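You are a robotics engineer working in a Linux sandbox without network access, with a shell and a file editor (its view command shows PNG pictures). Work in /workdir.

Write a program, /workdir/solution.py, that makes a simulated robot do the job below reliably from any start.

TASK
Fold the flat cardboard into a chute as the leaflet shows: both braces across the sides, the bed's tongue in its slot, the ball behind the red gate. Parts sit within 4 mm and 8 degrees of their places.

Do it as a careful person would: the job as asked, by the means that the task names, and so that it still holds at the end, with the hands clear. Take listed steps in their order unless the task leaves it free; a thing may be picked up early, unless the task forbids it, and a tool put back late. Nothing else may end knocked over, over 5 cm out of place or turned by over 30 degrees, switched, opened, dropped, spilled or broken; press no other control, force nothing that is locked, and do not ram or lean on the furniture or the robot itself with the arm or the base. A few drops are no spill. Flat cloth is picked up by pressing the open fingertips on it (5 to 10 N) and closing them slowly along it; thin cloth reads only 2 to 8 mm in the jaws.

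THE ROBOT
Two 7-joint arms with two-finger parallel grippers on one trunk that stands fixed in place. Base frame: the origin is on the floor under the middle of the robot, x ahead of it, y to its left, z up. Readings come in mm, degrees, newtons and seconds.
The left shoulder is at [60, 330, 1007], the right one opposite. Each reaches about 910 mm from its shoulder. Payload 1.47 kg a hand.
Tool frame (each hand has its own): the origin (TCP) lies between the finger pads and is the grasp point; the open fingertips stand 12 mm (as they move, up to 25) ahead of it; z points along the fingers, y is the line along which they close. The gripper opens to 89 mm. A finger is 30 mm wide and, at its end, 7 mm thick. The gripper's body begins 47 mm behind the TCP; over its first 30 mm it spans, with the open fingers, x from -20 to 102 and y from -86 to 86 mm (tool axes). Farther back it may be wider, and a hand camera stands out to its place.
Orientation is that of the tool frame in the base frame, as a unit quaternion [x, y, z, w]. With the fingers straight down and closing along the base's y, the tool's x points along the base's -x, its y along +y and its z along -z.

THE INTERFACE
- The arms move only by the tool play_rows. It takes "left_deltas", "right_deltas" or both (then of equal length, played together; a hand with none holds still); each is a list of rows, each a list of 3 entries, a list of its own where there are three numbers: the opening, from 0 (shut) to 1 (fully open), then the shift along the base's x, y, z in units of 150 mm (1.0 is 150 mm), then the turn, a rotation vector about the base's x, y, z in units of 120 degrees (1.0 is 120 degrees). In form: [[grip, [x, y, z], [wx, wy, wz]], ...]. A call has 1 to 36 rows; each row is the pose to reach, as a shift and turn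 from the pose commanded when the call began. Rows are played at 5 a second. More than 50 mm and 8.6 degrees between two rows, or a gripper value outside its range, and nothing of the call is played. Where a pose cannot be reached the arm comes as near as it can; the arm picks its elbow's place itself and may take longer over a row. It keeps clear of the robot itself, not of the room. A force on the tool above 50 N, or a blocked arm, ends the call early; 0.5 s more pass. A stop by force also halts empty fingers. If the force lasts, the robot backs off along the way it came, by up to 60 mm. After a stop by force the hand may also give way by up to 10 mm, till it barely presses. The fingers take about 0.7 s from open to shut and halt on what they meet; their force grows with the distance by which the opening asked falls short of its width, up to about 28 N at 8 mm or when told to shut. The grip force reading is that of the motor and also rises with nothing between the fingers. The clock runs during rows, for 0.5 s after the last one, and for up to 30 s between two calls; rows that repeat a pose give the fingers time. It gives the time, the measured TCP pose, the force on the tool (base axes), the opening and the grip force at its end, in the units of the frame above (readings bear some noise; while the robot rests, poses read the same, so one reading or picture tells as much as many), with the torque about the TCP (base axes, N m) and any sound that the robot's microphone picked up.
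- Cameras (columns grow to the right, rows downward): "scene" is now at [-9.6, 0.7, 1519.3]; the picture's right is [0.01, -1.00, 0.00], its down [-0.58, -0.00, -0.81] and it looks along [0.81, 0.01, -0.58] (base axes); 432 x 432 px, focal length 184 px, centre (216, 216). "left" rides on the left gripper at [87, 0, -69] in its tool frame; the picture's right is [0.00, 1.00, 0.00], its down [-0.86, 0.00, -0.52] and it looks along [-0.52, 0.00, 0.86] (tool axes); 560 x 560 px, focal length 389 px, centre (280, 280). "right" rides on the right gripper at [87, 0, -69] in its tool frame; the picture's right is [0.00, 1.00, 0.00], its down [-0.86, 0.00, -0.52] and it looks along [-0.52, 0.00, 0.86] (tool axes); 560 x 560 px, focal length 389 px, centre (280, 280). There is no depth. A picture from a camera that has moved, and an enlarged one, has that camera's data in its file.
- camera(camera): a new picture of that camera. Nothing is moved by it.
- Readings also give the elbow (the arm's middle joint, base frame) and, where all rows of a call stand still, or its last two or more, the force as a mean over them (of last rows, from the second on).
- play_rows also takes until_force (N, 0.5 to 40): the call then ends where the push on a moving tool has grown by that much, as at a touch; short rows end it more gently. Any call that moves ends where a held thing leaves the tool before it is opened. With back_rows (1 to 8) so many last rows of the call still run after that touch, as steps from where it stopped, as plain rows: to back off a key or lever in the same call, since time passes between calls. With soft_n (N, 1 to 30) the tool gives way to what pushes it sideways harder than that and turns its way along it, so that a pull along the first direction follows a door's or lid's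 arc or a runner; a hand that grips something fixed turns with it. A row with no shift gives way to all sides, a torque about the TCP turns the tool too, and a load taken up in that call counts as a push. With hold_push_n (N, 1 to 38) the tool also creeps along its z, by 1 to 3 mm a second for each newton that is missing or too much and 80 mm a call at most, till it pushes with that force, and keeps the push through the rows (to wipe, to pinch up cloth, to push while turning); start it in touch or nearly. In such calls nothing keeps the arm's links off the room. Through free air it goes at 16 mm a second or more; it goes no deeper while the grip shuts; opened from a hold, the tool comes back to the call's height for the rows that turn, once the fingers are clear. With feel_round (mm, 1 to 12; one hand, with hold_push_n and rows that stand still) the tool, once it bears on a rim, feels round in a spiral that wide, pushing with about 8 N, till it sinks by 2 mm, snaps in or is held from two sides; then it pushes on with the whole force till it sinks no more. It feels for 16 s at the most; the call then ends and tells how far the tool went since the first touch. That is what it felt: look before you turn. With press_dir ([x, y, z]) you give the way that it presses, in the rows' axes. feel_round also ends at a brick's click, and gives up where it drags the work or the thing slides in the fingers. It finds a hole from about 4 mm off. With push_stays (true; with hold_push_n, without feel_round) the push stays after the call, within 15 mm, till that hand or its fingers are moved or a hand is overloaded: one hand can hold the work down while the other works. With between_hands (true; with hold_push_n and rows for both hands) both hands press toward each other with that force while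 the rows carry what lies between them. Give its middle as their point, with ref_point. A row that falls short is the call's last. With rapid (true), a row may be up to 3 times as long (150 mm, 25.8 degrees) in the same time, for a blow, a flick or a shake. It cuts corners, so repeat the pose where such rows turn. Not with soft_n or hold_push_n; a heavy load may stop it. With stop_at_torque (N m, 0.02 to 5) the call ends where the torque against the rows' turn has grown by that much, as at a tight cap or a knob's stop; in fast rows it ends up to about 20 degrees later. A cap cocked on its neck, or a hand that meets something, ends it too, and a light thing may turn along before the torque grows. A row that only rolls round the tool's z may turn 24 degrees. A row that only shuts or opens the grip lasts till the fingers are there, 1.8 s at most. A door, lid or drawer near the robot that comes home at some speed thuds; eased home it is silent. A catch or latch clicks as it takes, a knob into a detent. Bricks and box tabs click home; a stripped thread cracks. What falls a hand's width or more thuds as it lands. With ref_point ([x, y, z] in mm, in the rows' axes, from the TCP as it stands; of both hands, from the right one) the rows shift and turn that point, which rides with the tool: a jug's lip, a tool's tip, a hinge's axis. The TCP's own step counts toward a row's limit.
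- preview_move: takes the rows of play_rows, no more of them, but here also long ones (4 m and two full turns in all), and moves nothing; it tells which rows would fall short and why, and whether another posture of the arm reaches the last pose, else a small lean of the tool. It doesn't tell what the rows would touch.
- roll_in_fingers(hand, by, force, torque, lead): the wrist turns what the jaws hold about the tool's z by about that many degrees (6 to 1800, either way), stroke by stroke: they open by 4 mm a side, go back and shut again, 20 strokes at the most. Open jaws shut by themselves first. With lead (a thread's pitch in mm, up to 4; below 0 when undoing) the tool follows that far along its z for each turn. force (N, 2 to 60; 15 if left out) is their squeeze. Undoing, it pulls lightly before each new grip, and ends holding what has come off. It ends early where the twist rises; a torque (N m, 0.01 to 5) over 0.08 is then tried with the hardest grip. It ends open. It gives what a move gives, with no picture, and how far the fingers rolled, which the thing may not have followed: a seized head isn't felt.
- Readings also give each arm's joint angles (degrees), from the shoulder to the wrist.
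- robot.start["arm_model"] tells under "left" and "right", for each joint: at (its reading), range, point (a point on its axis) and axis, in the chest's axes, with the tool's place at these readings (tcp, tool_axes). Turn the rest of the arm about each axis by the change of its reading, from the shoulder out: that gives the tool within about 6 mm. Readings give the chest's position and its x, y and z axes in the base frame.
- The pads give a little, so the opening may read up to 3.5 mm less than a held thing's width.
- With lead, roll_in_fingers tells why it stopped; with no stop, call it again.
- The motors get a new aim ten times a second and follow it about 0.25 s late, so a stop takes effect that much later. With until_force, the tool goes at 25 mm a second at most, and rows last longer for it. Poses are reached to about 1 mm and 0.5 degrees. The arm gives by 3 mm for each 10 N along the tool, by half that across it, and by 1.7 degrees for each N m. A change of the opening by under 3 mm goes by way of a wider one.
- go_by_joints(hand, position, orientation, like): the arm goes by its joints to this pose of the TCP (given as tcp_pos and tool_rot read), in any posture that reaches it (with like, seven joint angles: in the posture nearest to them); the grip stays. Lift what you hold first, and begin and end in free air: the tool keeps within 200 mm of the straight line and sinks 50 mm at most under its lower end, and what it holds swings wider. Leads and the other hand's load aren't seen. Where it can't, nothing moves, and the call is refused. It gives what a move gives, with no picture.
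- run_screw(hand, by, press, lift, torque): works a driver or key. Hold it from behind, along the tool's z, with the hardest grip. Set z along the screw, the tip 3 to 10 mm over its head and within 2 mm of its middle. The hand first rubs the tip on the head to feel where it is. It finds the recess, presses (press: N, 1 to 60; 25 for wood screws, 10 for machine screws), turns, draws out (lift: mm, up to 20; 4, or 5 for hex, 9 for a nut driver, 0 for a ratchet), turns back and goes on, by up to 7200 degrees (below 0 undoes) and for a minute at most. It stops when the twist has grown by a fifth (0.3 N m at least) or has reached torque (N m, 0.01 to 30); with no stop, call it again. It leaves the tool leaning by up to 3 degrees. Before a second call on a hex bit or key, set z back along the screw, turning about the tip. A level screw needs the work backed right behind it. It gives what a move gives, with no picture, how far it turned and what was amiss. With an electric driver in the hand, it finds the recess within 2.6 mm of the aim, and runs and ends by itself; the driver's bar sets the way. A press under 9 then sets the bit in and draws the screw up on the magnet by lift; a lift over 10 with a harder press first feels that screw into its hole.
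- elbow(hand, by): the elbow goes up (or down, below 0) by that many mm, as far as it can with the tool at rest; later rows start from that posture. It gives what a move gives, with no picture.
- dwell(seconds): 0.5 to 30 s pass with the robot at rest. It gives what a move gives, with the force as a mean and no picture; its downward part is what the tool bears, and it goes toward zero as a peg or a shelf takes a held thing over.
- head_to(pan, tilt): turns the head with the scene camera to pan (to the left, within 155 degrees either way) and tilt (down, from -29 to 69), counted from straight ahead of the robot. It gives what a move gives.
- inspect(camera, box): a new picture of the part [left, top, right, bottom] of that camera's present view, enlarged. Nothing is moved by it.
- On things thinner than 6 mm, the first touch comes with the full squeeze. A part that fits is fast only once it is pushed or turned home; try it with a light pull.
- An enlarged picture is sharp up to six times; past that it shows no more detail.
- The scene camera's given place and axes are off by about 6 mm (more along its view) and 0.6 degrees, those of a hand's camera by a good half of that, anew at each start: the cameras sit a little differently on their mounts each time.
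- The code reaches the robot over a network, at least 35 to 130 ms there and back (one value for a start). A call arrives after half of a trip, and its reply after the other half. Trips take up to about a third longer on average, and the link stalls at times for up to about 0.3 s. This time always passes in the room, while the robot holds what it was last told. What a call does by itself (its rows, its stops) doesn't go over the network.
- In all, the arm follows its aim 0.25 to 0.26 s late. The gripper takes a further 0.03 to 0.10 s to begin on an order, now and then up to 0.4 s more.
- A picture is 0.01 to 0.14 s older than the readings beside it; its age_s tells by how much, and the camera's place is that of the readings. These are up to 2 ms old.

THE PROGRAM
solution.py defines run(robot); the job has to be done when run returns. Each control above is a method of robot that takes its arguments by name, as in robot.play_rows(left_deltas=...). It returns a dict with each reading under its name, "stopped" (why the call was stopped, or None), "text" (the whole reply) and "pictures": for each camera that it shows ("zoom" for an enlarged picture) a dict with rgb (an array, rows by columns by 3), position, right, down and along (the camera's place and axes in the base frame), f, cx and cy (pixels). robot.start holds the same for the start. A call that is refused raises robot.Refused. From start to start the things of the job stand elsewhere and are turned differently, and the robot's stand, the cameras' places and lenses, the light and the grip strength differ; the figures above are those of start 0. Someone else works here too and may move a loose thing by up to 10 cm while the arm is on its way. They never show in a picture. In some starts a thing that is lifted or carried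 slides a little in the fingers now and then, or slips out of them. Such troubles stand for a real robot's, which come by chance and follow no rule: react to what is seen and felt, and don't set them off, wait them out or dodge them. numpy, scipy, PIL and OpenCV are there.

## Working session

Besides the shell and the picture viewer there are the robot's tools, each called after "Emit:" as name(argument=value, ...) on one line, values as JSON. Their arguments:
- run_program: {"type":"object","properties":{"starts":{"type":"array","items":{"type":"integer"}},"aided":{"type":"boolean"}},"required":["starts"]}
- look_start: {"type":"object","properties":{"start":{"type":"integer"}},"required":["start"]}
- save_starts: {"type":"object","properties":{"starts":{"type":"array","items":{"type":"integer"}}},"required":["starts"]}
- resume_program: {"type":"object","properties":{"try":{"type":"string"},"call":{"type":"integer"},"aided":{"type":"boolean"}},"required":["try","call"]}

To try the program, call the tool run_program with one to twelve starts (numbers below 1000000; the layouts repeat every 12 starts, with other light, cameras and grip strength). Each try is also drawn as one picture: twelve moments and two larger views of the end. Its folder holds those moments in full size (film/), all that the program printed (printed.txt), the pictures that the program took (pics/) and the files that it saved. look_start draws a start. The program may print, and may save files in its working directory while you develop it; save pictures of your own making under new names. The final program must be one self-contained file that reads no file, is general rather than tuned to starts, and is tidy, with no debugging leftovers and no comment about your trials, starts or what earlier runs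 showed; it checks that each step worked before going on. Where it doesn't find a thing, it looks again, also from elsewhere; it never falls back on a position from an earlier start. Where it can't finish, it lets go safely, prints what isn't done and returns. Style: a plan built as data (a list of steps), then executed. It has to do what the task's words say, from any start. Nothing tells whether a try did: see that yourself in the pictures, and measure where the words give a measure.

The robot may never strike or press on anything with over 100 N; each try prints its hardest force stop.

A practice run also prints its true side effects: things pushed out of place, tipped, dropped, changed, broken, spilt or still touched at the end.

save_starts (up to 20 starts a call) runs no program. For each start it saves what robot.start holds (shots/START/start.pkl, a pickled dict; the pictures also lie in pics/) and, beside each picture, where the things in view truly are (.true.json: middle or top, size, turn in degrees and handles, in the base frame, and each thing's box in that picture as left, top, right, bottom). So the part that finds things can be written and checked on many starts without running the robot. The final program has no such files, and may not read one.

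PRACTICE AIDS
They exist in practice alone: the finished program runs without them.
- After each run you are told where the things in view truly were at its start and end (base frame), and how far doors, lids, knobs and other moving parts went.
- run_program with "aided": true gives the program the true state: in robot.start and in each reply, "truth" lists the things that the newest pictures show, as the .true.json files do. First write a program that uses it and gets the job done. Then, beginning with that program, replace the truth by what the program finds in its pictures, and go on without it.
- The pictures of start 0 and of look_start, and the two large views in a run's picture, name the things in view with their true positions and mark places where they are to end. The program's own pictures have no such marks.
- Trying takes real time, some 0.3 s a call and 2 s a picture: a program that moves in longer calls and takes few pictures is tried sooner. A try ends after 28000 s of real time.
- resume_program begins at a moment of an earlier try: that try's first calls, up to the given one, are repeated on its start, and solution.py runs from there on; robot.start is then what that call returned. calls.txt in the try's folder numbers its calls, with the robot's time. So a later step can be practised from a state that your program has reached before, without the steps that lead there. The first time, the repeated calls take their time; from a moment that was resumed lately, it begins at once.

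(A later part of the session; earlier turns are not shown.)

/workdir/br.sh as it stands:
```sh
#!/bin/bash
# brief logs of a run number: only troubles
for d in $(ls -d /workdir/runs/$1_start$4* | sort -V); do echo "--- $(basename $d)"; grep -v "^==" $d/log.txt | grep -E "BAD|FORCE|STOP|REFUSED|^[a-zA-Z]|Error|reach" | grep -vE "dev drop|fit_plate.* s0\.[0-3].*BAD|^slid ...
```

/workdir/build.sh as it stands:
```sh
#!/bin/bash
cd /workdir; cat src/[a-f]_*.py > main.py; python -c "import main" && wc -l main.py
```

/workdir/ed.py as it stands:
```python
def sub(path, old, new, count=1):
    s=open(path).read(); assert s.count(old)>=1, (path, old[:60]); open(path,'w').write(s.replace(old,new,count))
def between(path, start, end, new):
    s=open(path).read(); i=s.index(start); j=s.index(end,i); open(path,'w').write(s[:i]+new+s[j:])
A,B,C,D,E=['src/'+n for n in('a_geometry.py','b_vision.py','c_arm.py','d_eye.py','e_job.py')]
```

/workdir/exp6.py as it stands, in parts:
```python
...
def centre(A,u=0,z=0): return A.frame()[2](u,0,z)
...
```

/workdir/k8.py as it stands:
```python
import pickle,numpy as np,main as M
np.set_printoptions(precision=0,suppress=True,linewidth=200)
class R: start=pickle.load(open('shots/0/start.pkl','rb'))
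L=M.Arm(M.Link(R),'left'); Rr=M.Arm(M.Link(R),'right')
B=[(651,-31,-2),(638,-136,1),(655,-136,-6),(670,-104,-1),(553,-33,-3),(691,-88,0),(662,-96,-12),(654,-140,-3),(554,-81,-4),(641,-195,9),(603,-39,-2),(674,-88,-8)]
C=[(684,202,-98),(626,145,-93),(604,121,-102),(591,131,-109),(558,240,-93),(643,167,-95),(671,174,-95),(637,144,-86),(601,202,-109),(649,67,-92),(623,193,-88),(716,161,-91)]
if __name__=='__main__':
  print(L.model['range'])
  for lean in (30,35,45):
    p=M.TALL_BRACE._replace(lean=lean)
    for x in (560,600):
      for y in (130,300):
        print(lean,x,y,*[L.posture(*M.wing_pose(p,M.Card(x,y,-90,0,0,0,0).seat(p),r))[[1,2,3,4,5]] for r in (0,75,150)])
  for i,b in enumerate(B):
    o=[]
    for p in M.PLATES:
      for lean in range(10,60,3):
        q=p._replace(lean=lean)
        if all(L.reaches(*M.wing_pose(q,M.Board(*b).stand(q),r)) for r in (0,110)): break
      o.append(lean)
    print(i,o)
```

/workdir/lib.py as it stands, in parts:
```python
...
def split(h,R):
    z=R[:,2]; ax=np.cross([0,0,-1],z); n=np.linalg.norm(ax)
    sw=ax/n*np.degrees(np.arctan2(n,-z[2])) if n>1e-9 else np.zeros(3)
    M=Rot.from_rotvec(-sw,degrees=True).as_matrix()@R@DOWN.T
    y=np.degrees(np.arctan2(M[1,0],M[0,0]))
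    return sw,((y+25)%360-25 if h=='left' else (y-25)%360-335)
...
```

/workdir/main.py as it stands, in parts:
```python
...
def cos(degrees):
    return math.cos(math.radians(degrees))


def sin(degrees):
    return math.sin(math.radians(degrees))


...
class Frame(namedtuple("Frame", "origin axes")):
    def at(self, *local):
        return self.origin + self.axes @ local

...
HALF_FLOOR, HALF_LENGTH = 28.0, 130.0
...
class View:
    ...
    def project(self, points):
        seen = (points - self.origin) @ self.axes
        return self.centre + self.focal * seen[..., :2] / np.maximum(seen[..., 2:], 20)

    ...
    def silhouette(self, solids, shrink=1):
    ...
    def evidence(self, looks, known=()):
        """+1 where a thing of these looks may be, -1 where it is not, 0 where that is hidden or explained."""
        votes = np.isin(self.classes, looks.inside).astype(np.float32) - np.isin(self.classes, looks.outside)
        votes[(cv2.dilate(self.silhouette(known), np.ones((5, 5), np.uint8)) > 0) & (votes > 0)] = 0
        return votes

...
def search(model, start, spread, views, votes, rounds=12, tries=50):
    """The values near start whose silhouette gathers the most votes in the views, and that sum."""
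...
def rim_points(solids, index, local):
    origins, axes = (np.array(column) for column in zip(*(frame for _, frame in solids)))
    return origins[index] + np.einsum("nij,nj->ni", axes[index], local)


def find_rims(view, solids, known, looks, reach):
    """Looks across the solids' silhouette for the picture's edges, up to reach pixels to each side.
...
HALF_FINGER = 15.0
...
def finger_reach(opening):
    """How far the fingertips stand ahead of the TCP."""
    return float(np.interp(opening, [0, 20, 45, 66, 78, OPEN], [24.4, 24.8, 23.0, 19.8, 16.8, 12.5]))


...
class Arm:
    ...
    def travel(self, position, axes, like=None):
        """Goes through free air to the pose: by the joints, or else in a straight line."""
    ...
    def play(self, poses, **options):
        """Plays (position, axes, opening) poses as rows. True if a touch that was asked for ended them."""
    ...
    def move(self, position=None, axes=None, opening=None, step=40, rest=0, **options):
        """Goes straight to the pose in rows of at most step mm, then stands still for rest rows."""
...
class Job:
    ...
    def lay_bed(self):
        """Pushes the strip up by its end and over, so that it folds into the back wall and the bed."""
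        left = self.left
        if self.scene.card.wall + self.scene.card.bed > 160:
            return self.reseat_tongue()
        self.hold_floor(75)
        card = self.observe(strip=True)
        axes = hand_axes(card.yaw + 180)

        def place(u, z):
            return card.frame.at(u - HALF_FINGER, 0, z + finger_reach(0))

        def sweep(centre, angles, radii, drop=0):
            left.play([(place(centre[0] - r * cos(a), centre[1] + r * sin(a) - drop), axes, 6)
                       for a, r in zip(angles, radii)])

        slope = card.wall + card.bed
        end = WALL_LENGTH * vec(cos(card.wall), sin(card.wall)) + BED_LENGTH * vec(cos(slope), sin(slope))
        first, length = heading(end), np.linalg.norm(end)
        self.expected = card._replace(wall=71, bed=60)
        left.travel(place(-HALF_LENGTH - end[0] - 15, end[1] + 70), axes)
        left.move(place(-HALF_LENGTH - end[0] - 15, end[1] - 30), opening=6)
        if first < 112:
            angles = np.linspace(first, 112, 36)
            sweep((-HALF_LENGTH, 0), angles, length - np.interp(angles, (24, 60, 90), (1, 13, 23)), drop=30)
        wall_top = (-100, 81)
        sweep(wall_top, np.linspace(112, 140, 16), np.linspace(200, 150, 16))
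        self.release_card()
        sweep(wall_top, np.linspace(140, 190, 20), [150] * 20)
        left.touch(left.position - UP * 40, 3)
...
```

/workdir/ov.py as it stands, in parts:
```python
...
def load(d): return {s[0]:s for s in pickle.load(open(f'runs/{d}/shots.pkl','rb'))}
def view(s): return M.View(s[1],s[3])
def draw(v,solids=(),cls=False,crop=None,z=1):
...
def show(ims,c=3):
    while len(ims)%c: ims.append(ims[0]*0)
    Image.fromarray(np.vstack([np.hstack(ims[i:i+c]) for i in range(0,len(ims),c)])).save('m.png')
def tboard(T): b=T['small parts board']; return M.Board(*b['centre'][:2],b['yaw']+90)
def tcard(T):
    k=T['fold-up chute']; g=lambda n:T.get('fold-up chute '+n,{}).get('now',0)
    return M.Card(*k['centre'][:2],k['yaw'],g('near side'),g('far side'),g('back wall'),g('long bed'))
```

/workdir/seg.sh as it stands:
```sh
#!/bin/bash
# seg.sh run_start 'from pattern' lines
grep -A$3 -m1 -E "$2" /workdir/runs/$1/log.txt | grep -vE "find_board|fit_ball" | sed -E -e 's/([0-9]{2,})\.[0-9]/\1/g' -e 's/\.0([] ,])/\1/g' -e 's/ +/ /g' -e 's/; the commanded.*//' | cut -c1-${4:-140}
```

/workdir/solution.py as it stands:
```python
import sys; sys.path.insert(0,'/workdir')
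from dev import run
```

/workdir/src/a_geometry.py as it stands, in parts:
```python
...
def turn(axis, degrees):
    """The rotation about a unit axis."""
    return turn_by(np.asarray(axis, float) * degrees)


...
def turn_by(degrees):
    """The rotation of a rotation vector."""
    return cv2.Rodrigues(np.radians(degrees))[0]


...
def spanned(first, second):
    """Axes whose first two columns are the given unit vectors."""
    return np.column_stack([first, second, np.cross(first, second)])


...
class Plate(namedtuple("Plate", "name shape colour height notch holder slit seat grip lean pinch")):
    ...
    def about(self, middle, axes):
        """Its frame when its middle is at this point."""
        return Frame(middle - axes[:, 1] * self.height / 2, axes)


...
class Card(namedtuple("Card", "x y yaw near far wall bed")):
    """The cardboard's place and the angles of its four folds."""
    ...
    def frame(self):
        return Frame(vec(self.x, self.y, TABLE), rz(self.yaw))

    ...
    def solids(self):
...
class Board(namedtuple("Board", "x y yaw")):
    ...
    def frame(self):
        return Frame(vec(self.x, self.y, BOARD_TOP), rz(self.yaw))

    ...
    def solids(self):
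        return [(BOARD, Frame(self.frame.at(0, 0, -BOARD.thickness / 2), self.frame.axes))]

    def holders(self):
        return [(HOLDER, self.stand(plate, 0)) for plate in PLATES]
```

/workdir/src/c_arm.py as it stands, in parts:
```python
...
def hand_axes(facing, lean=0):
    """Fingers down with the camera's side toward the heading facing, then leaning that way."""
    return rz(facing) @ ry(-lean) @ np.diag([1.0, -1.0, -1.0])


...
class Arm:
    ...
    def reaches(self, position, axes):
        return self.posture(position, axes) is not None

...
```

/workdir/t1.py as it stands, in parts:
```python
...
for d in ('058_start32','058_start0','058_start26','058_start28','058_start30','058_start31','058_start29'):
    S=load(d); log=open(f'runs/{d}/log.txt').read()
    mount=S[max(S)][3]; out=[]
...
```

```bash
cd /workdir && cat > k12.py <<'EOF'
from k8 import *
for x in (550,575,605):
  for y in (250,314,335):
    card=M.Card(x,y,-90,70,70,20,0)
    o=[]
    for roll in (0,15,25):
        r=''
        for u,z in ((-490,190),(-490,90),(-440,140),(-380,210),(-330,245),(-250,280),(-130,295)):
            ax=M.turn(card.frame.axes[:,0],np.interp(u,(-400,-130),(roll,0)))@M.hand_axes(90)
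            r+='+' if L.reaches(card.frame.at(u-15,0,z+24),ax) else '-'
        o.append(r)
    print(x,y,o)
EOF
python k12.py; grep -h "work_place\|find_flat_card" runs/065_start2[48]/log.txt | head; ./seg.sh 065_start24 'fold the bed' 8
```

```text
550 250 ['+++++++', '+++++++', '+++++++']
550 314 ['+++++++', '+++++++', '+++++++']
550 335 ['-++++++', '+++++++', '+++++++']
575 250 ['+++++++', '+++++++', '+++++++']
575 314 ['-++++++', '+++++++', '+++++++']
575 335 ['--+++++', '+++++++', '+++++++']
605 250 ['+++++++', '+++++++', '+++++++']
605 314 ['--+++++', '+++++++', '+++++++']
605 335 ['---++++', '+++++++', '+++++++']
  #15 find_flat_card [683.6 201.3 -97.6 -2.0 1.5 6.2 -0.2 -0.1 -0.3 0.1] err [-0.4 -0.7 0.4] s0.98 n1479
  #15 find_flat_card [557.4 240.2 -93.4 -1.4 -5.6 9.6 -0.1 -0.1 0.3 0.7] err [-0.6 0.2 -0.4] s0.98 n1485
== #282 t=528 fold the bed over and latch its tongue
 #286 touch right True left [-0.2 0.2 10] w0.0
 #293 observe_card [562 318 -91 88 89 26 -4.7] err [-0.8 -0.9 0 0.3 0.1 2.2 -3.1] s0.97 n656
fold the bed over and latch its tongue: the left hand can't reach [571. 797. 972.]
 #303 observe_card [561 316 -91 88 89 24 -3.4] err [-0.7 -1 -0.1 0.3 0 -0 -1.8] s0.94 n719
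 #307 touch right True left [0.8 1.1 10] w0.0
 #314 observe_card [564 319 -91 88 89 28 -6.8] err [-0.8 -0.7 -0.1 0.1 0.3 3.9 -5.4] s0.94 n660
fold the bed over and latch its tongue: the left hand can't reach [574. 798. 972.]
 #324 observe_card [562 317 -91 88 89 24 -1.8] err [-1.3 -1.3 -0.2 0.3 0 -0.2 -0.4] s0.93 n697
```

```bash
cd /workdir && python - <<'EOF'
from ed import *
between(E,'''        axes = hand_axes(card.yaw + 180)

        def place(u, z):
            return card.frame.at(u - HALF_FINGER''','''        slope = card.wall + card.bed''','''
        def pose(u, z):
            """Far out, the fingers slant away from the robot, which lends the arm reach."""
            slant = turn(card.frame.axes[:, 0], np.interp(u, (-400, -200), (24, 0)))
            return card.frame.at(u - HALF_FINGER, 0, z + finger_reach(0)), slant @ hand_axes(card.yaw + 180)

        def sweep(centre, angles, radii, drop=0):
            left.play([(*pose(centre[0] - r * cos(a), centre[1] + r * sin(a) - drop), 6) for a, r in zip(angles, radii)])

''')
sub(E,'''        left.travel(place(-HALF_LENGTH - end[0] - 15, end[1] + 70), axes)
        left.move(place(-HALF_LENGTH - end[0] - 15, end[1] - 30), opening=6)''','''        left.travel(*pose(-HALF_LENGTH - end[0] - 15, end[1] + 70))
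        left.move(*pose(-HALF_LENGTH - end[0] - 15, end[1] - 30), opening=6)''')
EOF
./build.sh; sed -i 's/^DROP=.*/DROP=0/' dev.py; cp main.py solution.py
```

```text
1636 main.py
```

Emit:
run_program(starts=[36,40,46,37,38,39], aided=false)

```text
start 36: the program ran to its end; ended at 584 s after 325 calls; force stops 0; side effects: none; picture: runs/066_start36/film.png
truly, at the start (base frame, mm): fold-up chute middle [684.0, 202.0, 741.0], turned -98.0 degrees; tall brace middle [709.0, -68.0, 785.0], turned -2.0 degrees; low brace middle [717.0, 2.0, 767.0], turned -2.0 degrees; red gate middle [587.0, 7.0, 784.0], turned -2.0 degrees; orange ball middle [589.0, -63.0, 771.0], turned -92.0 degrees; yellow towel middle [625.0, -311.0, 768.0]; fold-up chute near side middle [618.0, 235.0, 741.0], turned to 0.0 degrees (shut 90.0, open 0.0); small parts board middle [651.0, -31.0, 751.0], turned -92.0 degrees
truly, at the end (base frame, mm): fold-up chute middle [565.0, 316.0, 741.0], turned -90.0 degrees; tall brace middle [566.0, 416.0, 776.0], turned 0.0 degrees; low brace middle [565.0, 305.0, 758.0], turned 0.0 degrees; red gate middle [567.0, 370.0, 837.0], turned 0.0 degrees; orange ball middle [566.0, 393.0, 833.0], turned -46.0 degrees; fold-up chute near side middle [538.0, 341.0, 783.0], turned to 90.9 degrees (shut 90.0, open 0.0); fold-up chute long bed middle [565.0, 323.0, 785.0], turned to 107.5 degrees (shut 109.0, open 0.0); fold-up chute far side middle [595.0, 341.0, 783.0], turned to 87.7 degrees (shut 90.0, open 0.0); fold-up chute back wall middle [565.0, 445.0, 784.0], turned to 91.4 degrees (shut 90.0, open 0.0); yellow towel middle [625.0, -311.0, 768.0]
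truly, parts that move: fold-up chute near side turns from 90 (shut) to 0 (open) degrees: 0 at the start, 0 to 125.7 on the way, 90.9 at the end; fold-up chute back wall turns from 90 (shut) to 0 (open) degrees: -0 at the start, -0 to 112.1 on the way, 91.4 at the end; fold-up chute far side turns from 90 (shut) to 0 (open) degrees: 0 at the start, 0 to 120.3 on the way, 87.7 at the end; fold-up chute long bed turns from 109 (shut) to 0 (open) degrees: 0 at the start, -2.3 to 107.7 on the way, 107.5 at the end
The chute is built and the ball is behind its gate.

start 40: the program ran to its end; ended at 582 s after 322 calls; force stops 0; side effects: none; picture: runs/066_start40/film.png
truly, at the start (base frame, mm): fold-up chute middle [558.0, 240.0, 741.0], turned -93.0 degrees; tall brace middle [611.0, -71.0, 785.0], turned -3.0 degrees; low brace middle [620.0, -1.0, 767.0], turned -3.0 degrees; red gate middle [490.0, 6.0, 784.0], turned -3.0 degrees; orange ball middle [491.0, -64.0, 771.0], turned -93.0 degrees; fold-up chute near side middle [490.0, 269.0, 741.0], turned to 0.0 degrees (shut 90.0, open 0.0); fold-up chute back wall middle [568.0, 413.0, 741.0], turned to -0.0 degrees (shut 90.0, open 0.0); fold-up chute far side middle [629.0, 261.0, 741.0], turned to 0.0 degrees (shut 90.0, open 0.0); yellow towel middle [525.0, -311.0, 768.0]; small parts board middle [553.0, -33.0, 751.0], turned -93.0 degrees; fold-up chute long bed middle [578.0, 583.0, 741.0], turned to 0.0 degrees (shut 109.0, open 0.0); chute leaflet middle [863.0, 252.0, 873.0], turned -81.0 degrees
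truly, at the end (base frame, mm): fold-up chute middle [564.0, 316.0, 741.0], turned -91.0 degrees; tall brace middle [566.0, 417.0, 776.0], turned -1.0 degrees; low brace middle [564.0, 306.0, 758.0], turned -1.0 degrees; red gate middle [566.0, 370.0, 837.0], turned -1.0 degrees; orange ball middle [564.0, 393.0, 833.0], turned -38.0 degrees; fold-up chute near side middle [537.0, 341.0, 783.0], turned to 90.2 degrees (shut 90.0, open 0.0); fold-up chute long bed middle [564.0, 323.0, 785.0], turned to 107.3 degrees (shut 109.0, open 0.0); fold-up chute far side middle [594.0, 340.0, 783.0], turned to 88.5 degrees (shut 90.0, open 0.0); fold-up chute back wall middle [566.0, 445.0, 784.0], turned to 91.6 degrees (shut 90.0, open 0.0); yellow towel middle [525.0, -311.0, 768.0]; chute leaflet middle [863.0, 252.0, 873.0], turned -81.0 degrees
truly, parts that move: fold-up chute near side turns from 90 (shut) to 0 (open) degrees: 0 at the start, 0 to 125.1 on the way, 90.2 at the end; fold-up chute back wall turns from 90 (shut) to 0 (open) degrees: -0 at the start, -0 to 112.1 on the way, 91.6 at the end; fold-up chute far side turns from 90 (shut) to 0 (open) degrees: 0 at the start, 0 to 122.6 on the way, 88.5 at the end; fold-up chute long bed turns from 109 (shut) to 0 (open) degrees: 0 at the start, -2.2 to 107.4 on the way, 107.3 at the end
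The chute is built and the ball is behind its gate.

start 46: the program ran to its end; ended at 589 s after 323 calls; force stops 0; side effects: none; picture: runs/066_start46/film.png
truly, at the start (base frame, mm): fold-up chute middle [623.0, 192.0, 741.0], turned -88.0 degrees; tall brace middle [662.0, -77.0, 785.0], turned -2.0 degrees; low brace middle [670.0, -7.0, 767.0], turned -2.0 degrees; red gate middle [540.0, -2.0, 784.0], turned -2.0 degrees; orange ball middle [542.0, -72.0, 771.0], turned -92.0 degrees; fold-up chute near side middle [552.0, 215.0, 741.0], turned to 0.0 degrees (shut 90.0, open 0.0); small parts board middle [603.0, -40.0, 751.0], turned -92.0 degrees; fold-up chute back wall middle [617.0, 365.0, 741.0], turned to -0.0 degrees (shut 90.0, open 0.0); yellow towel middle [575.0, -311.0, 768.0]; fold-up chute far side middle [692.0, 219.0, 741.0], turned to 0.0 degrees (shut 90.0, open 0.0); fold-up chute long bed middle [612.0, 535.0, 741.0], turned to 0.0 degrees (shut 109.0, open 0.0)
truly, at the end (base frame, mm): fold-up chute middle [563.0, 317.0, 741.0], turned -92.0 degrees; tall brace middle [566.0, 418.0, 776.0], turned -2.0 degrees; low brace middle [562.0, 307.0, 758.0], turned -2.0 degrees; red gate middle [563.0, 372.0, 837.0], turned -2.0 degrees; orange ball middle [566.0, 394.0, 833.0], turned -37.0 degrees; fold-up chute near side middle [534.0, 343.0, 783.0], turned to 88.3 degrees (shut 90.0, open 0.0); fold-up chute long bed middle [563.0, 326.0, 785.0], turned to 108.8 degrees (shut 109.0, open 0.0); fold-up chute far side middle [591.0, 341.0, 783.0], turned to 90.4 degrees (shut 90.0, open 0.0); fold-up chute back wall middle [567.0, 447.0, 784.0], turned to 90.1 degrees (shut 90.0, open 0.0); yellow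 towel middle [575.0, -311.0, 768.0]
truly, parts that move: fold-up chute near side turns from 90 (shut) to 0 (open) degrees: 0 at the start, 0 to 121.2 on the way, 88.3 at the end; fold-up chute back wall turns from 90 (shut) to 0 (open) degrees: -0 at the start, -0 to 112.2 on the way, 90.1 at the end; fold-up chute far side turns from 90 (shut) to 0 (open) degrees: 0 at the start, 0 to 124.4 on the way, 90.4 at the end; fold-up chute long bed turns from 109 (shut) to 0 (open) degrees: 0 at the start, -2.5 to 108.9 on the way, 108.8 at the end
The chute is built and the ball is behind its gate.

start 37: the program ran to its end; ended at 584 s after 323 calls; force stops 0; side effects: none; picture: runs/066_start37/film.png
truly, at the start (base frame, mm): fold-up chute middle [626.0, 145.0, 741.0], turned -93.0 degrees; tall brace middle [699.0, -169.0, 785.0], turned 1.0 degrees; low brace middle [702.0, -99.0, 767.0], turned 1.0 degrees; red gate middle [572.0, -102.0, 784.0], turned 1.0 degrees; orange ball middle [493.0, -241.0, 761.0], turned 120.0 degrees; yellow towel middle [575.0, -411.0, 768.0]; fold-up chute near side middle [557.0, 174.0, 741.0], turned to 0.0 degrees (shut 90.0, open 0.0); small parts board middle [638.0, -136.0, 751.0], turned -89.0 degrees; fold-up chute far side middle [697.0, 166.0, 741.0], turned to 0.0 degrees (shut 90.0, open 0.0); fold-up chute back wall middle [636.0, 318.0, 741.0], turned to -0.0 degrees (shut 90.0, open 0.0)
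truly, at the end (base frame, mm): fold-up chute middle [563.0, 209.0, 741.0], turned -90.0 degrees; tall brace middle [562.0, 309.0, 776.0], turned 0.0 degrees; low brace middle [563.0, 199.0, 758.0], turned 0.0 degrees; red gate middle [561.0, 264.0, 837.0], turned 0.0 degrees; orange ball middle [555.0, 286.0, 833.0], turned -100.0 degrees; fold-up chute near side middle [534.0, 234.0, 783.0], turned to 88.3 degrees (shut 90.0, open 0.0); fold-up chute long bed middle [563.0, 217.0, 785.0], turned to 108.1 degrees (shut 109.0, open 0.0); fold-up chute far side middle [591.0, 234.0, 783.0], turned to 90.5 degrees (shut 90.0, open 0.0); fold-up chute back wall middle [563.0, 339.0, 784.0], turned to 90.8 degrees (shut 90.0, open 0.0); yellow towel middle [575.0, -411.0, 768.0]
truly, parts that move: fold-up chute near side turns from 90 (shut) to 0 (open) degrees: 0 at the start, 0 to 122.6 on the way, 88.3 at the end; fold-up chute far side turns from 90 (shut) to 0 (open) degrees: 0 at the start, 0 to 124.7 on the way, 90.5 at the end; fold-up chute back wall turns from 90 (shut) to 0 (open) degrees: -0 at the start, -0 to 112.1 on the way, 90.8 at the end; fold-up chute long bed turns from 109 (shut) to 0 (open) degrees: 0 at the start, -2.1 to 108.2 on the way, 108.1 at the end
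The chute is built and the ball is behind its gate.

start 38: the program ran to its end; ended at 877 s after 486 calls; force stops 0; side effects: none; picture: runs/066_start38/film.png
truly, at the start (base frame, mm): fold-up chute middle [604.0, 121.0, 741.0], turned -102.0 degrees; tall brace middle [710.0, -177.0, 785.0], turned -6.0 degrees; low brace middle [723.0, -108.0, 767.0], turned -6.0 degrees; red gate middle [594.0, -94.0, 784.0], turned -6.0 degrees; orange ball middle [591.0, -164.0, 771.0], turned -96.0 degrees; fold-up chute near side middle [540.0, 159.0, 741.0], turned to 0.0 degrees (shut 90.0, open 0.0); yellow towel middle [575.0, -411.0, 768.0]; small parts board middle [655.0, -136.0, 751.0], turned -96.0 degrees; fold-up chute far side middle [677.0, 131.0, 741.0], turned to 0.0 degrees (shut 90.0, open 0.0); fold-up chute back wall middle [639.0, 290.0, 741.0], turned to -0.0 degrees (shut 90.0, open 0.0)
truly, at the end (base frame, mm): fold-up chute middle [561.0, 214.0, 741.0], turned -91.0 degrees; tall brace middle [563.0, 314.0, 776.0], turned -1.0 degrees; low brace middle [561.0, 203.0, 758.0], turned -1.0 degrees; red gate middle [562.0, 268.0, 837.0], turned -1.0 degrees; orange ball middle [562.0, 291.0, 833.0], turned -42.0 degrees; fold-up chute near side middle [533.0, 239.0, 783.0], turned to 90.3 degrees (shut 90.0, open 0.0); fold-up chute long bed middle [561.0, 221.0, 785.0], turned to 107.6 degrees (shut 109.0, open 0.0); fold-up chute far side middle [590.0, 238.0, 783.0], turned to 88.4 degrees (shut 90.0, open 0.0); fold-up chute back wall middle [562.0, 343.0, 784.0], turned to 91.2 degrees (shut 90.0, open 0.0); yellow towel middle [575.0, -411.0, 768.0]
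truly, parts that move: fold-up chute near side turns from 90 (shut) to 0 (open) degrees: 0 at the start, 0 to 124 on the way, 90.3 at the end; fold-up chute far side turns from 90 (shut) to 0 (open) degrees: 0 at the start, 0 to 123 on the way, 88.4 at the end; fold-up chute back wall turns from 90 (shut) to 0 (open) degrees: -0 at the start, -0 to 112.2 on the way, 91.2 at the end; fold-up chute long bed turns from 109 (shut) to 0 (open) degrees: 0 at the start, -2.1 to 107.7 on the way, 107.6 at the end
slide the cardboard within reach: the check failed
fit the low brace: the left hand is empty
fit the low brace: the left hand is empty
fit the red gate: the red gate doesn't go into its slits as it is held
The chute is built and the ball is behind its gate.

start 39: the program ran to its end; ended at 758 s after 417 calls; force stops 0; side effects: none; picture: runs/066_start39/film.png
truly, at the start (base frame, mm): fold-up chute middle [591.0, 131.0, 741.0], turned -109.0 degrees; tall brace middle [729.0, -140.0, 785.0], turned -1.0 degrees; low brace middle [735.0, -70.0, 767.0], turned -1.0 degrees; red gate middle [605.0, -69.0, 784.0], turned -1.0 degrees; orange ball middle [609.0, -139.0, 771.0], turned -95.0 degrees; yellow towel middle [575.0, -361.0, 768.0]; small parts board middle [670.0, -104.0, 751.0], turned -91.0 degrees; fold-up chute near side middle [533.0, 176.0, 741.0], turned to 0.0 degrees (shut 90.0, open 0.0); fold-up chute far side middle [665.0, 132.0, 741.0], turned to 0.0 degrees (shut 90.0, open 0.0)
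truly, at the end (base frame, mm): fold-up chute middle [558.0, 251.0, 741.0], turned -93.0 degrees; tall brace middle [562.0, 351.0, 776.0], turned -3.0 degrees; low brace middle [557.0, 241.0, 758.0], turned -3.0 degrees; red gate middle [560.0, 305.0, 837.0], turned -3.0 degrees; orange ball middle [560.0, 328.0, 833.0], turned -37.0 degrees; fold-up chute near side middle [530.0, 277.0, 783.0], turned to 88.7 degrees (shut 90.0, open 0.0); fold-up chute long bed middle [558.0, 260.0, 785.0], turned to 108.5 degrees (shut 109.0, open 0.0); fold-up chute far side middle [587.0, 275.0, 783.0], turned to 90.0 degrees (shut 90.0, open 0.0); fold-up chute back wall middle [564.0, 381.0, 784.0], turned to 90.4 degrees (shut 90.0, open 0.0); yellow towel middle [575.0, -361.0, 768.0]
truly, parts that move: fold-up chute near side turns from 90 (shut) to 0 (open) degrees: 0 at the start, 0 to 123.1 on the way, 88.7 at the end; fold-up chute far side turns from 90 (shut) to 0 (open) degrees: 0 at the start, 0 to 123.8 on the way, 90 at the end; fold-up chute back wall turns from 90 (shut) to 0 (open) degrees: -0 at the start, -0 to 112.1 on the way, 90.4 at the end; fold-up chute long bed turns from 109 (shut) to 0 (open) degrees: 0 at the start, -2.2 to 108.6 on the way, 108.5 at the end
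slide the cardboard within reach: the check failed
fit the tall brace: stopped in row 17 (left hand): the held thing left the tool; the commanded pose is now the measured one
The chute is built and the ball is behind its gate.
```

View /workdir/runs/066_start38/film.png

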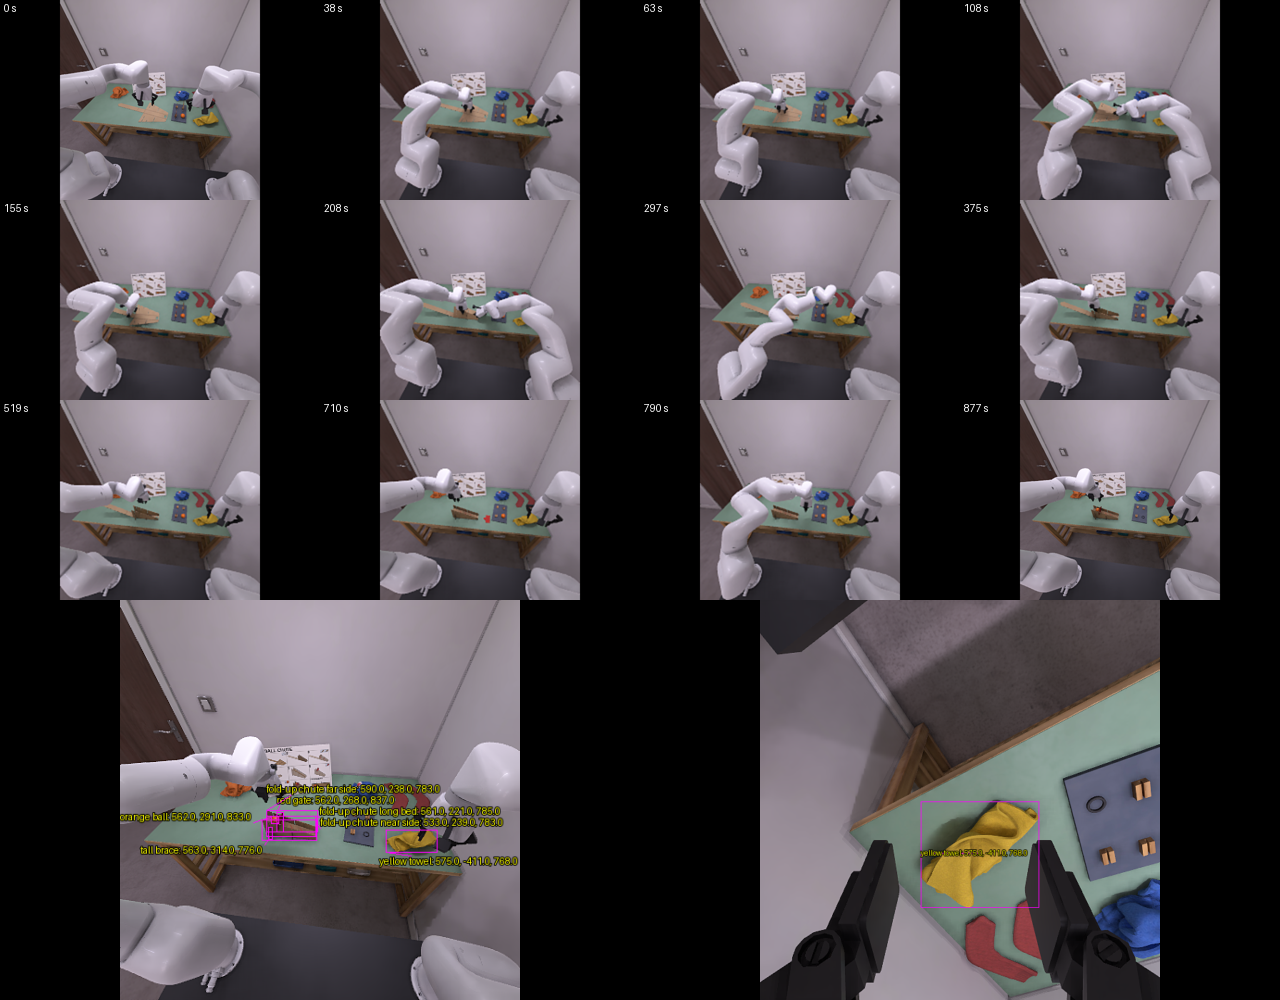

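```bash
cd /workdir; cp main.py good_066.py; cp -r src src_066; ls runs/066_start38 runs/066_start38/film; ls runs/066_start38/pics | wc -l
```

```text
runs/066_start38:
calls.txt
film
film.png
pics
printed.txt
solution.py

runs/066_start38/film:
00_0s.png
01_38s.png
02_63s.png
03_108s.png
04_155s.png
05_208s.png
06_297s.png
07_375s.png
08_519s.png
09_710s.png
10_790s.png
11_877s.png
154
```

```bash
cd /workdir && python - <<'EOF'
import re,glob,numpy as np
rows=[]
for f in sorted(glob.glob('runs/06[1-5]*/log.txt')+glob.glob('runs/059*/log.txt')):
    for l in open(f):
        m=re.search(r'#(\d+) fit_plate \[(.*?)\] (.*?) err \[(.*?)\] s([\d.]+) n(\d+)',l)
        if m:
            v=np.array(m[2].split(),float); e=np.linalg.norm(np.array(m[4].split(),float)); rows.append((f[5:16],int(m[1]),m[3],v,e,float(m[5]),int(m[6])))
print(len(rows))
print('true, low support'); 
for r in rows:
    if r[4]<5 and r[5]<0.8: print(r[0],r[1],r[2],r[3][:3].round(),'e%.1f'%r[4],r[5],r[6])
print('false, high support')
for r in rows:
    if r[4]>=5 and r[5]>0.5 and r[6]>=20: print(r[0],r[1],r[2],r[3][:3].round(),'e%.1f'%r[4],r[5],r[6])
EOF
```

```text
357
true, low support
059_start15 152 tall brace [ 729. -138.  787.] e3.1 0.75 160
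059_start15 193 tall brace [695. 302. 742.] e1.2 0.64 288
059_start15 220 tall brace [560.  52. 742.] e1.6 0.71 320
061_start14 232 tall brace [541.  -8. 780.] e1.8 0.41 120
061_start14 406 tall brace [626.   5. 742.] e0.9 0.72 315
061_start16 584 tall brace [681. 130. 742.] e2.0 0.76 325
061_start16 704 low brace [669. 233. 742.] e2.4 0.71 184
061_start16 731 low brace [559. 116. 742.] e1.3 0.56 175
061_start16 820 red gate [492.   6. 785.] e2.2 0.78 109
061_start16 856 red gate [679. 364. 742.] e2.2 0.77 204
061_start16 856 red gate [679. 364. 742.] e1.7 0.71 198
061_start16 883 red gate [559. 114. 742.] e2.3 0.73 217
061_start17 173 tall brace [689. 227. 742.] e1.1 0.75 320
061_start17 200 tall brace [560.  60. 742.] e1.2 0.75 324
061_start17 293 low brace [732.  61. 742.] e1.6 0.67 183
061_start17 320 low brace [566.  59. 742.] e1.9 0.67 183
064_start16 613 red gate [560. 119. 744.] e1.9 0.76 206
064_start16 696 red gate [513. 111. 742.] e1.7 0.76 214
064_start21 238 low brace [666. 144. 757.] e2.2 0.68 173
064_start21 400 red gate [680. 207. 773.] e1.4 0.61 191
064_start21 482 red gate [559. -47. 744.] e2.6 0.77 222
065_start27 393 red gate [687. 295. 772.] e1.8 0.54 180
065_start27 405 red gate [688. 295. 771.] e2.1 0.57 169
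065_start32 458 red gate [540.  36. 772.] e1.7 0.7 190
065_start35 376 red gate [612. -44. 784.] e1.1 0.79 105
false, high support
065_start30 192 tall brace [462. 654. 766.] e322.2 0.64 104
065_start30 232 tall brace [573. 350. 773.] e15.8 0.71 25
065_start30 273 tall brace [570. 353. 778.] e11.2 1.0 32
065_start30 314 tall brace [574. 351. 777.] e12.3 0.76 26
065_start30 355 tall brace [573. 352. 778.] e11.6 1.0 35
065_start30 396 tall brace [580. 313. 760.] e48.9 0.81 25
065_start32 315 low brace [562. 252. 766.] e77.3 0.6 30
```

```bash
cd /workdir && cat > v1.py <<'EOF'
from ov import *
import re
cases=[('061_start16',731,1),('065_start27',393,2),('065_start27',405,2),('059_start15',193,0),('061_start14',232,0),('064_start21',400,2),('065_start30',192,0)]
ims=[]
for d,n,k in cases:
    S=load(d); ks=[x for x in sorted(S) if x<=n][-3:]; vs=[view(S[x]) for x in ks]; T=S[n][2]; p=M.PLATES[k]
    l=[l for l in open(f'runs/{d}/log.txt') if f'#{n} fit_plate' in l][0]; v=np.array(re.search(r'\[(.*?)\]',l)[1].split(),float)
    poses=[M.rz(a) for a in range(0,360,45)]+[M.spanned(M.rz(a)[:,0],M.UP) for a in range(0,180,45)]
    fr=p.about(v[:3],M.turn_by(v[3:6])@poses[int(v[6])]); sol=[(p.shape,fr)]
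    known=tcard(T).solids()+tboard(T).holders()
    o=[]
    for w in vs:
        i,loc,nr,pl,j=M.find_rims(w,sol,known,M.LOOKS[M.BROWN],3)
        miss=np.sum(w.project(M.rim_points(sol,i,loc))*nr,1)-pl if len(i) else np.zeros(0)
        own=w.silhouette(sol); ring=(cv2.dilate(own,np.ones((21,21),np.uint8))>0)&(cv2.dilate(own,np.ones((7,7),np.uint8))==0)
        ev=w.evidence(M.LOOKS[M.BROWN],known)
        o.append('j%d f%d <1.5:%d <2.5:%d ring%.2f in%.2f'%(j,len(i),(abs(miss)<1.5).sum(),(abs(miss)<2.5).sum(),(ev[ring]>0).mean(),(ev[own>0]<0).mean()))
    print(d,n,o)
    if n in(731,393,192): ims+=[draw(w,sol,crop=(v[:3],80)) for w in vs]
show(ims)
EOF
python v1.py
```

```text
061_start16 731 ['j66 f66 <1.5:66 <2.5:66 ring0.00 in0.03', 'j69 f69 <1.5:69 <2.5:69 ring0.00 in0.03', 'j69 f69 <1.5:69 <2.5:69 ring0.00 in0.03']
065_start27 393 ['j76 f75 <1.5:39 <2.5:75 ring0.00 in0.09', 'j74 f74 <1.5:72 <2.5:74 ring0.00 in0.03', 'j75 f69 <1.5:67 <2.5:69 ring0.00 in0.06']
065_start27 405 ['j75 f75 <1.5:44 <2.5:73 ring0.00 in0.09', 'j74 f73 <1.5:62 <2.5:73 ring0.00 in0.02', 'j75 f71 <1.5:67 <2.5:71 ring0.00 in0.03']
059_start15 193 ['j76 f76 <1.5:76 <2.5:76 ring0.00 in0.01', 'j119 f119 <1.5:119 <2.5:119 ring0.00 in0.01', 'j119 f119 <1.5:119 <2.5:119 ring0.00 in0.01']
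061_start14 232 ['j66 f46 <1.5:32 <2.5:43 ring0.04 in0.06', 'j73 f45 <1.5:39 <2.5:44 ring0.10 in0.06', 'j76 f49 <1.5:45 <2.5:49 ring0.08 in0.06']
064_start21 400 ['j80 f80 <1.5:45 <2.5:80 ring0.00 in0.04', 'j67 f67 <1.5:67 <2.5:67 ring0.00 in0.05', 'j75 f75 <1.5:75 <2.5:75 ring0.00 in0.07']
065_start30 192 ['j119 f76 <1.5:76 <2.5:76 ring0.51 in0.04', 'j0 f0 <1.5:0 <2.5:0 ring0.00 in0.03', 'j41 f31 <1.5:29 <2.5:30 ring0.09 in0.00']
```

```bash
cd /workdir && ./seg.sh 065_start30 'fit the tall' 75 130 | grep -v "observe_card\|confirm_card"
```

```text
== #129 t=262 fit the tall brace
 #133 fit_plate [713 -145 784 0.2 0.2 -0.2 0] tall brace err [0.4 -3.3 -0.1] s1.00 n94
 #138 fit_plate [712 -143 786 0.4 -0.1 0.1 0] tall brace err [-0.2 -1.8 1.1] s0.97 n187
 #144 board_rise [662 -100 -12 -0.4] s1.00 n60
DEV DROP tall brace 2 [522 351 933]
fit the tall brace: dev drop
 #170 touch left True left [0.7 -0.2 29] w0.0
 #174 fit_plate [737 -139 773 -15 4 -3.2 0] tall brace err [165 -491 -15] s0.13 n12 BAD
 #180 fit_plate [564 350 794 -0.4 9.3 -0.3 0] tall brace err [-8 -1.5 5.6] s0.00 n3 BAD
 #192 fit_plate [462 654 765 -21 53 -41 7] tall brace err [-109 302 -23] s0.64 n104
Do lay_out left [443 654 793] up [ 0.6 0. -0.8] nz 0.56 w3
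 #202 touch left True left [-0.2 0.8 11] w0.0
 #208 fit_plate [733 -138 774 -14 7.3 -6.5 0] tall brace err [161 -490 -14] s0.11 n10 BAD
 #232 fit_plate [572 350 773 0.7 9.4 0.6 8] tall brace err [0.7 -1.6 -15] s0.71 n25
fit the tall brace: the tall brace is not to be found
 #245 touch left True left [0.9 -0.3 29] w0.1
 #249 fit_plate [737 -136 776 -16 2.9 -1.9 0] tall brace err [165 -488 -12] s0.15 n14 BAD
 #273 fit_plate [569 353 778 -6.4 17 -46 9] tall brace err [-2.4 1 -10] s1.00 n32
fit the tall brace: the tall brace is not to be found
 #286 touch left True left [0.3 -0.2 29] w0.1
 #290 fit_plate [740 -140 773 -16 2.5 -1.6 0] tall brace err [167 -492 -15] s0.14 n13 BAD
 #314 fit_plate [574 350 776 0.2 11 -0.3 8] tall brace err [1.3 -1.1 -12] s0.76 n26
fit the tall brace: the tall brace is not to be found
 #327 touch left True left [0.8 0.3 29] w0.1
 #331 fit_plate [732 -137 773 -14 12 -5.7 0] tall brace err [156 -489 -15] s0.16 n15 BAD
 #355 fit_plate [573 351 777 0.8 17 -0.4 8] tall brace err [-2.7 -0.5 -11] s1.00 n35
fit the tall brace: the tall brace is not to be found
 #368 touch left True left [0.7 -0.6 27] w0.1
 #372 fit_plate [735 -139 773 -14 6.7 -6.9 0] tall brace err [154 -491 -15] s0.11 n10 BAD
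 #396 fit_plate [579 313 759 0.8 -12 -4.3 6] tall brace err [-1.2 -39 -29] s0.81 n25
fit the tall brace: the tall brace is not to be found
Not done: fit the tall brace; fit the low brace; fold the bed over and latch its tongue; fit the red gate; set the ball behind the
```

```bash
cd /workdir && ./br.sh 065 120 40 28; ./br.sh 065 120 20 32;  ./br.sh 065 120 20 27
```

```text
--- 065_start28
DEV DROP tall brace 1 [569 28 880]
Do slide_out left [684 29 748] [-56 32 0] False
Do slide_out left [622 77 746] [0 65 0] True
Do slide_out left [622 79 746] [0 65 0] True
Do slide_out left [621 79 746] [-32 56 0] True
Do slide_out left [621 80 746] [-32 56 0] True
Do slide_out left [620 80 745] [32 56 0] True
fit the tall brace: the tall brace can't be taken up
Do slide_out left [622 81 745] [32 56 0] True
Do slide_out left [621 81 746] [56 32 0] True
Do slide_out left [530 71 745] [65 0 0] False
Do slide_out right [686 11 751] [-32 56 0] False
Do slide_out left [650 69 741] [-32 56 0] True
Do lay_out left [626 74 741] up [0.1 1. 0. ] nz 1.00 w67
fit the tall brace: the tall brace can't be taken up
Do hand_over tall brace [559 84 741] up [-0. 1. 0.] nz 1.00 w67
DEV DROP low brace 1 [678 230 870]
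Do lay_out left [672 214 741] up [0.1 1. 0. ] nz 1.00 w30
Do hand_over low brace [561 103 741] up [0. 1. 0.] nz 1.00 w30
fold the bed over and latch its tongue: the left hand can't reach [ 576. 783. 1001.]
fold the bed over and latch its tongue: the left hand can't reach [ 578. 783. 1002.]
fold the bed over and latch its tongue: the left hand can't reach [ 581. 783. 1003.]
fold the bed over and latch its tongue: the left hand can't reach [ 584. 785. 1003.]
fold the bed over and latch its tongue: the left hand can't reach [ 587. 785. 1005.]
fold the bed over and latch its tongue: the left hand can't reach [ 589. 787. 1005.]
NOT DONE fold the bed over and latch its tongue
--- 065_start32
DEV DROP tall brace 1 [599 146 894]
Do lay_out left [663 95 741] up [-0.6 0.8 0. ] nz 1.00 w67
Do hand_over tall brace [560 29 741] up [0. 1. 0.] nz 1.00 w67
DEV DROP low brace 2 [636 251 881]
Do lay_out left [557 252 752] up [ 0.3 -0. 1. ] nz 0.00 w3
Do take_upright low brace [638 251 741] up [-0. -0. 1.] nz -0.01
DEV DROP red gate 1 [543 36 888]
Do take_upright red gate [539 36 739] up [0. 0. 1.] nz 0.00
OK
--- 065_start27
DEV DROP tall brace 0 [671 -140 856]
 STOP #201  12 (right hand): the held thing left the tool
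DEV DROP low brace 1 [696 161 874]
Do take_upright low brace [701 146 741] up [0. 0. 1.] nz 0.00
DEV DROP red gate 2 [676 296 910]
 #393 fit_plate [687 295 771 1.2 0.2 -0.8 8] red gate err [-0.6 -1.7 -0.2] s0.54 n180 BAD
Do take_upright red gate [688 296 738] up [ 0. -0. 1.] nz -0.03
OK
```

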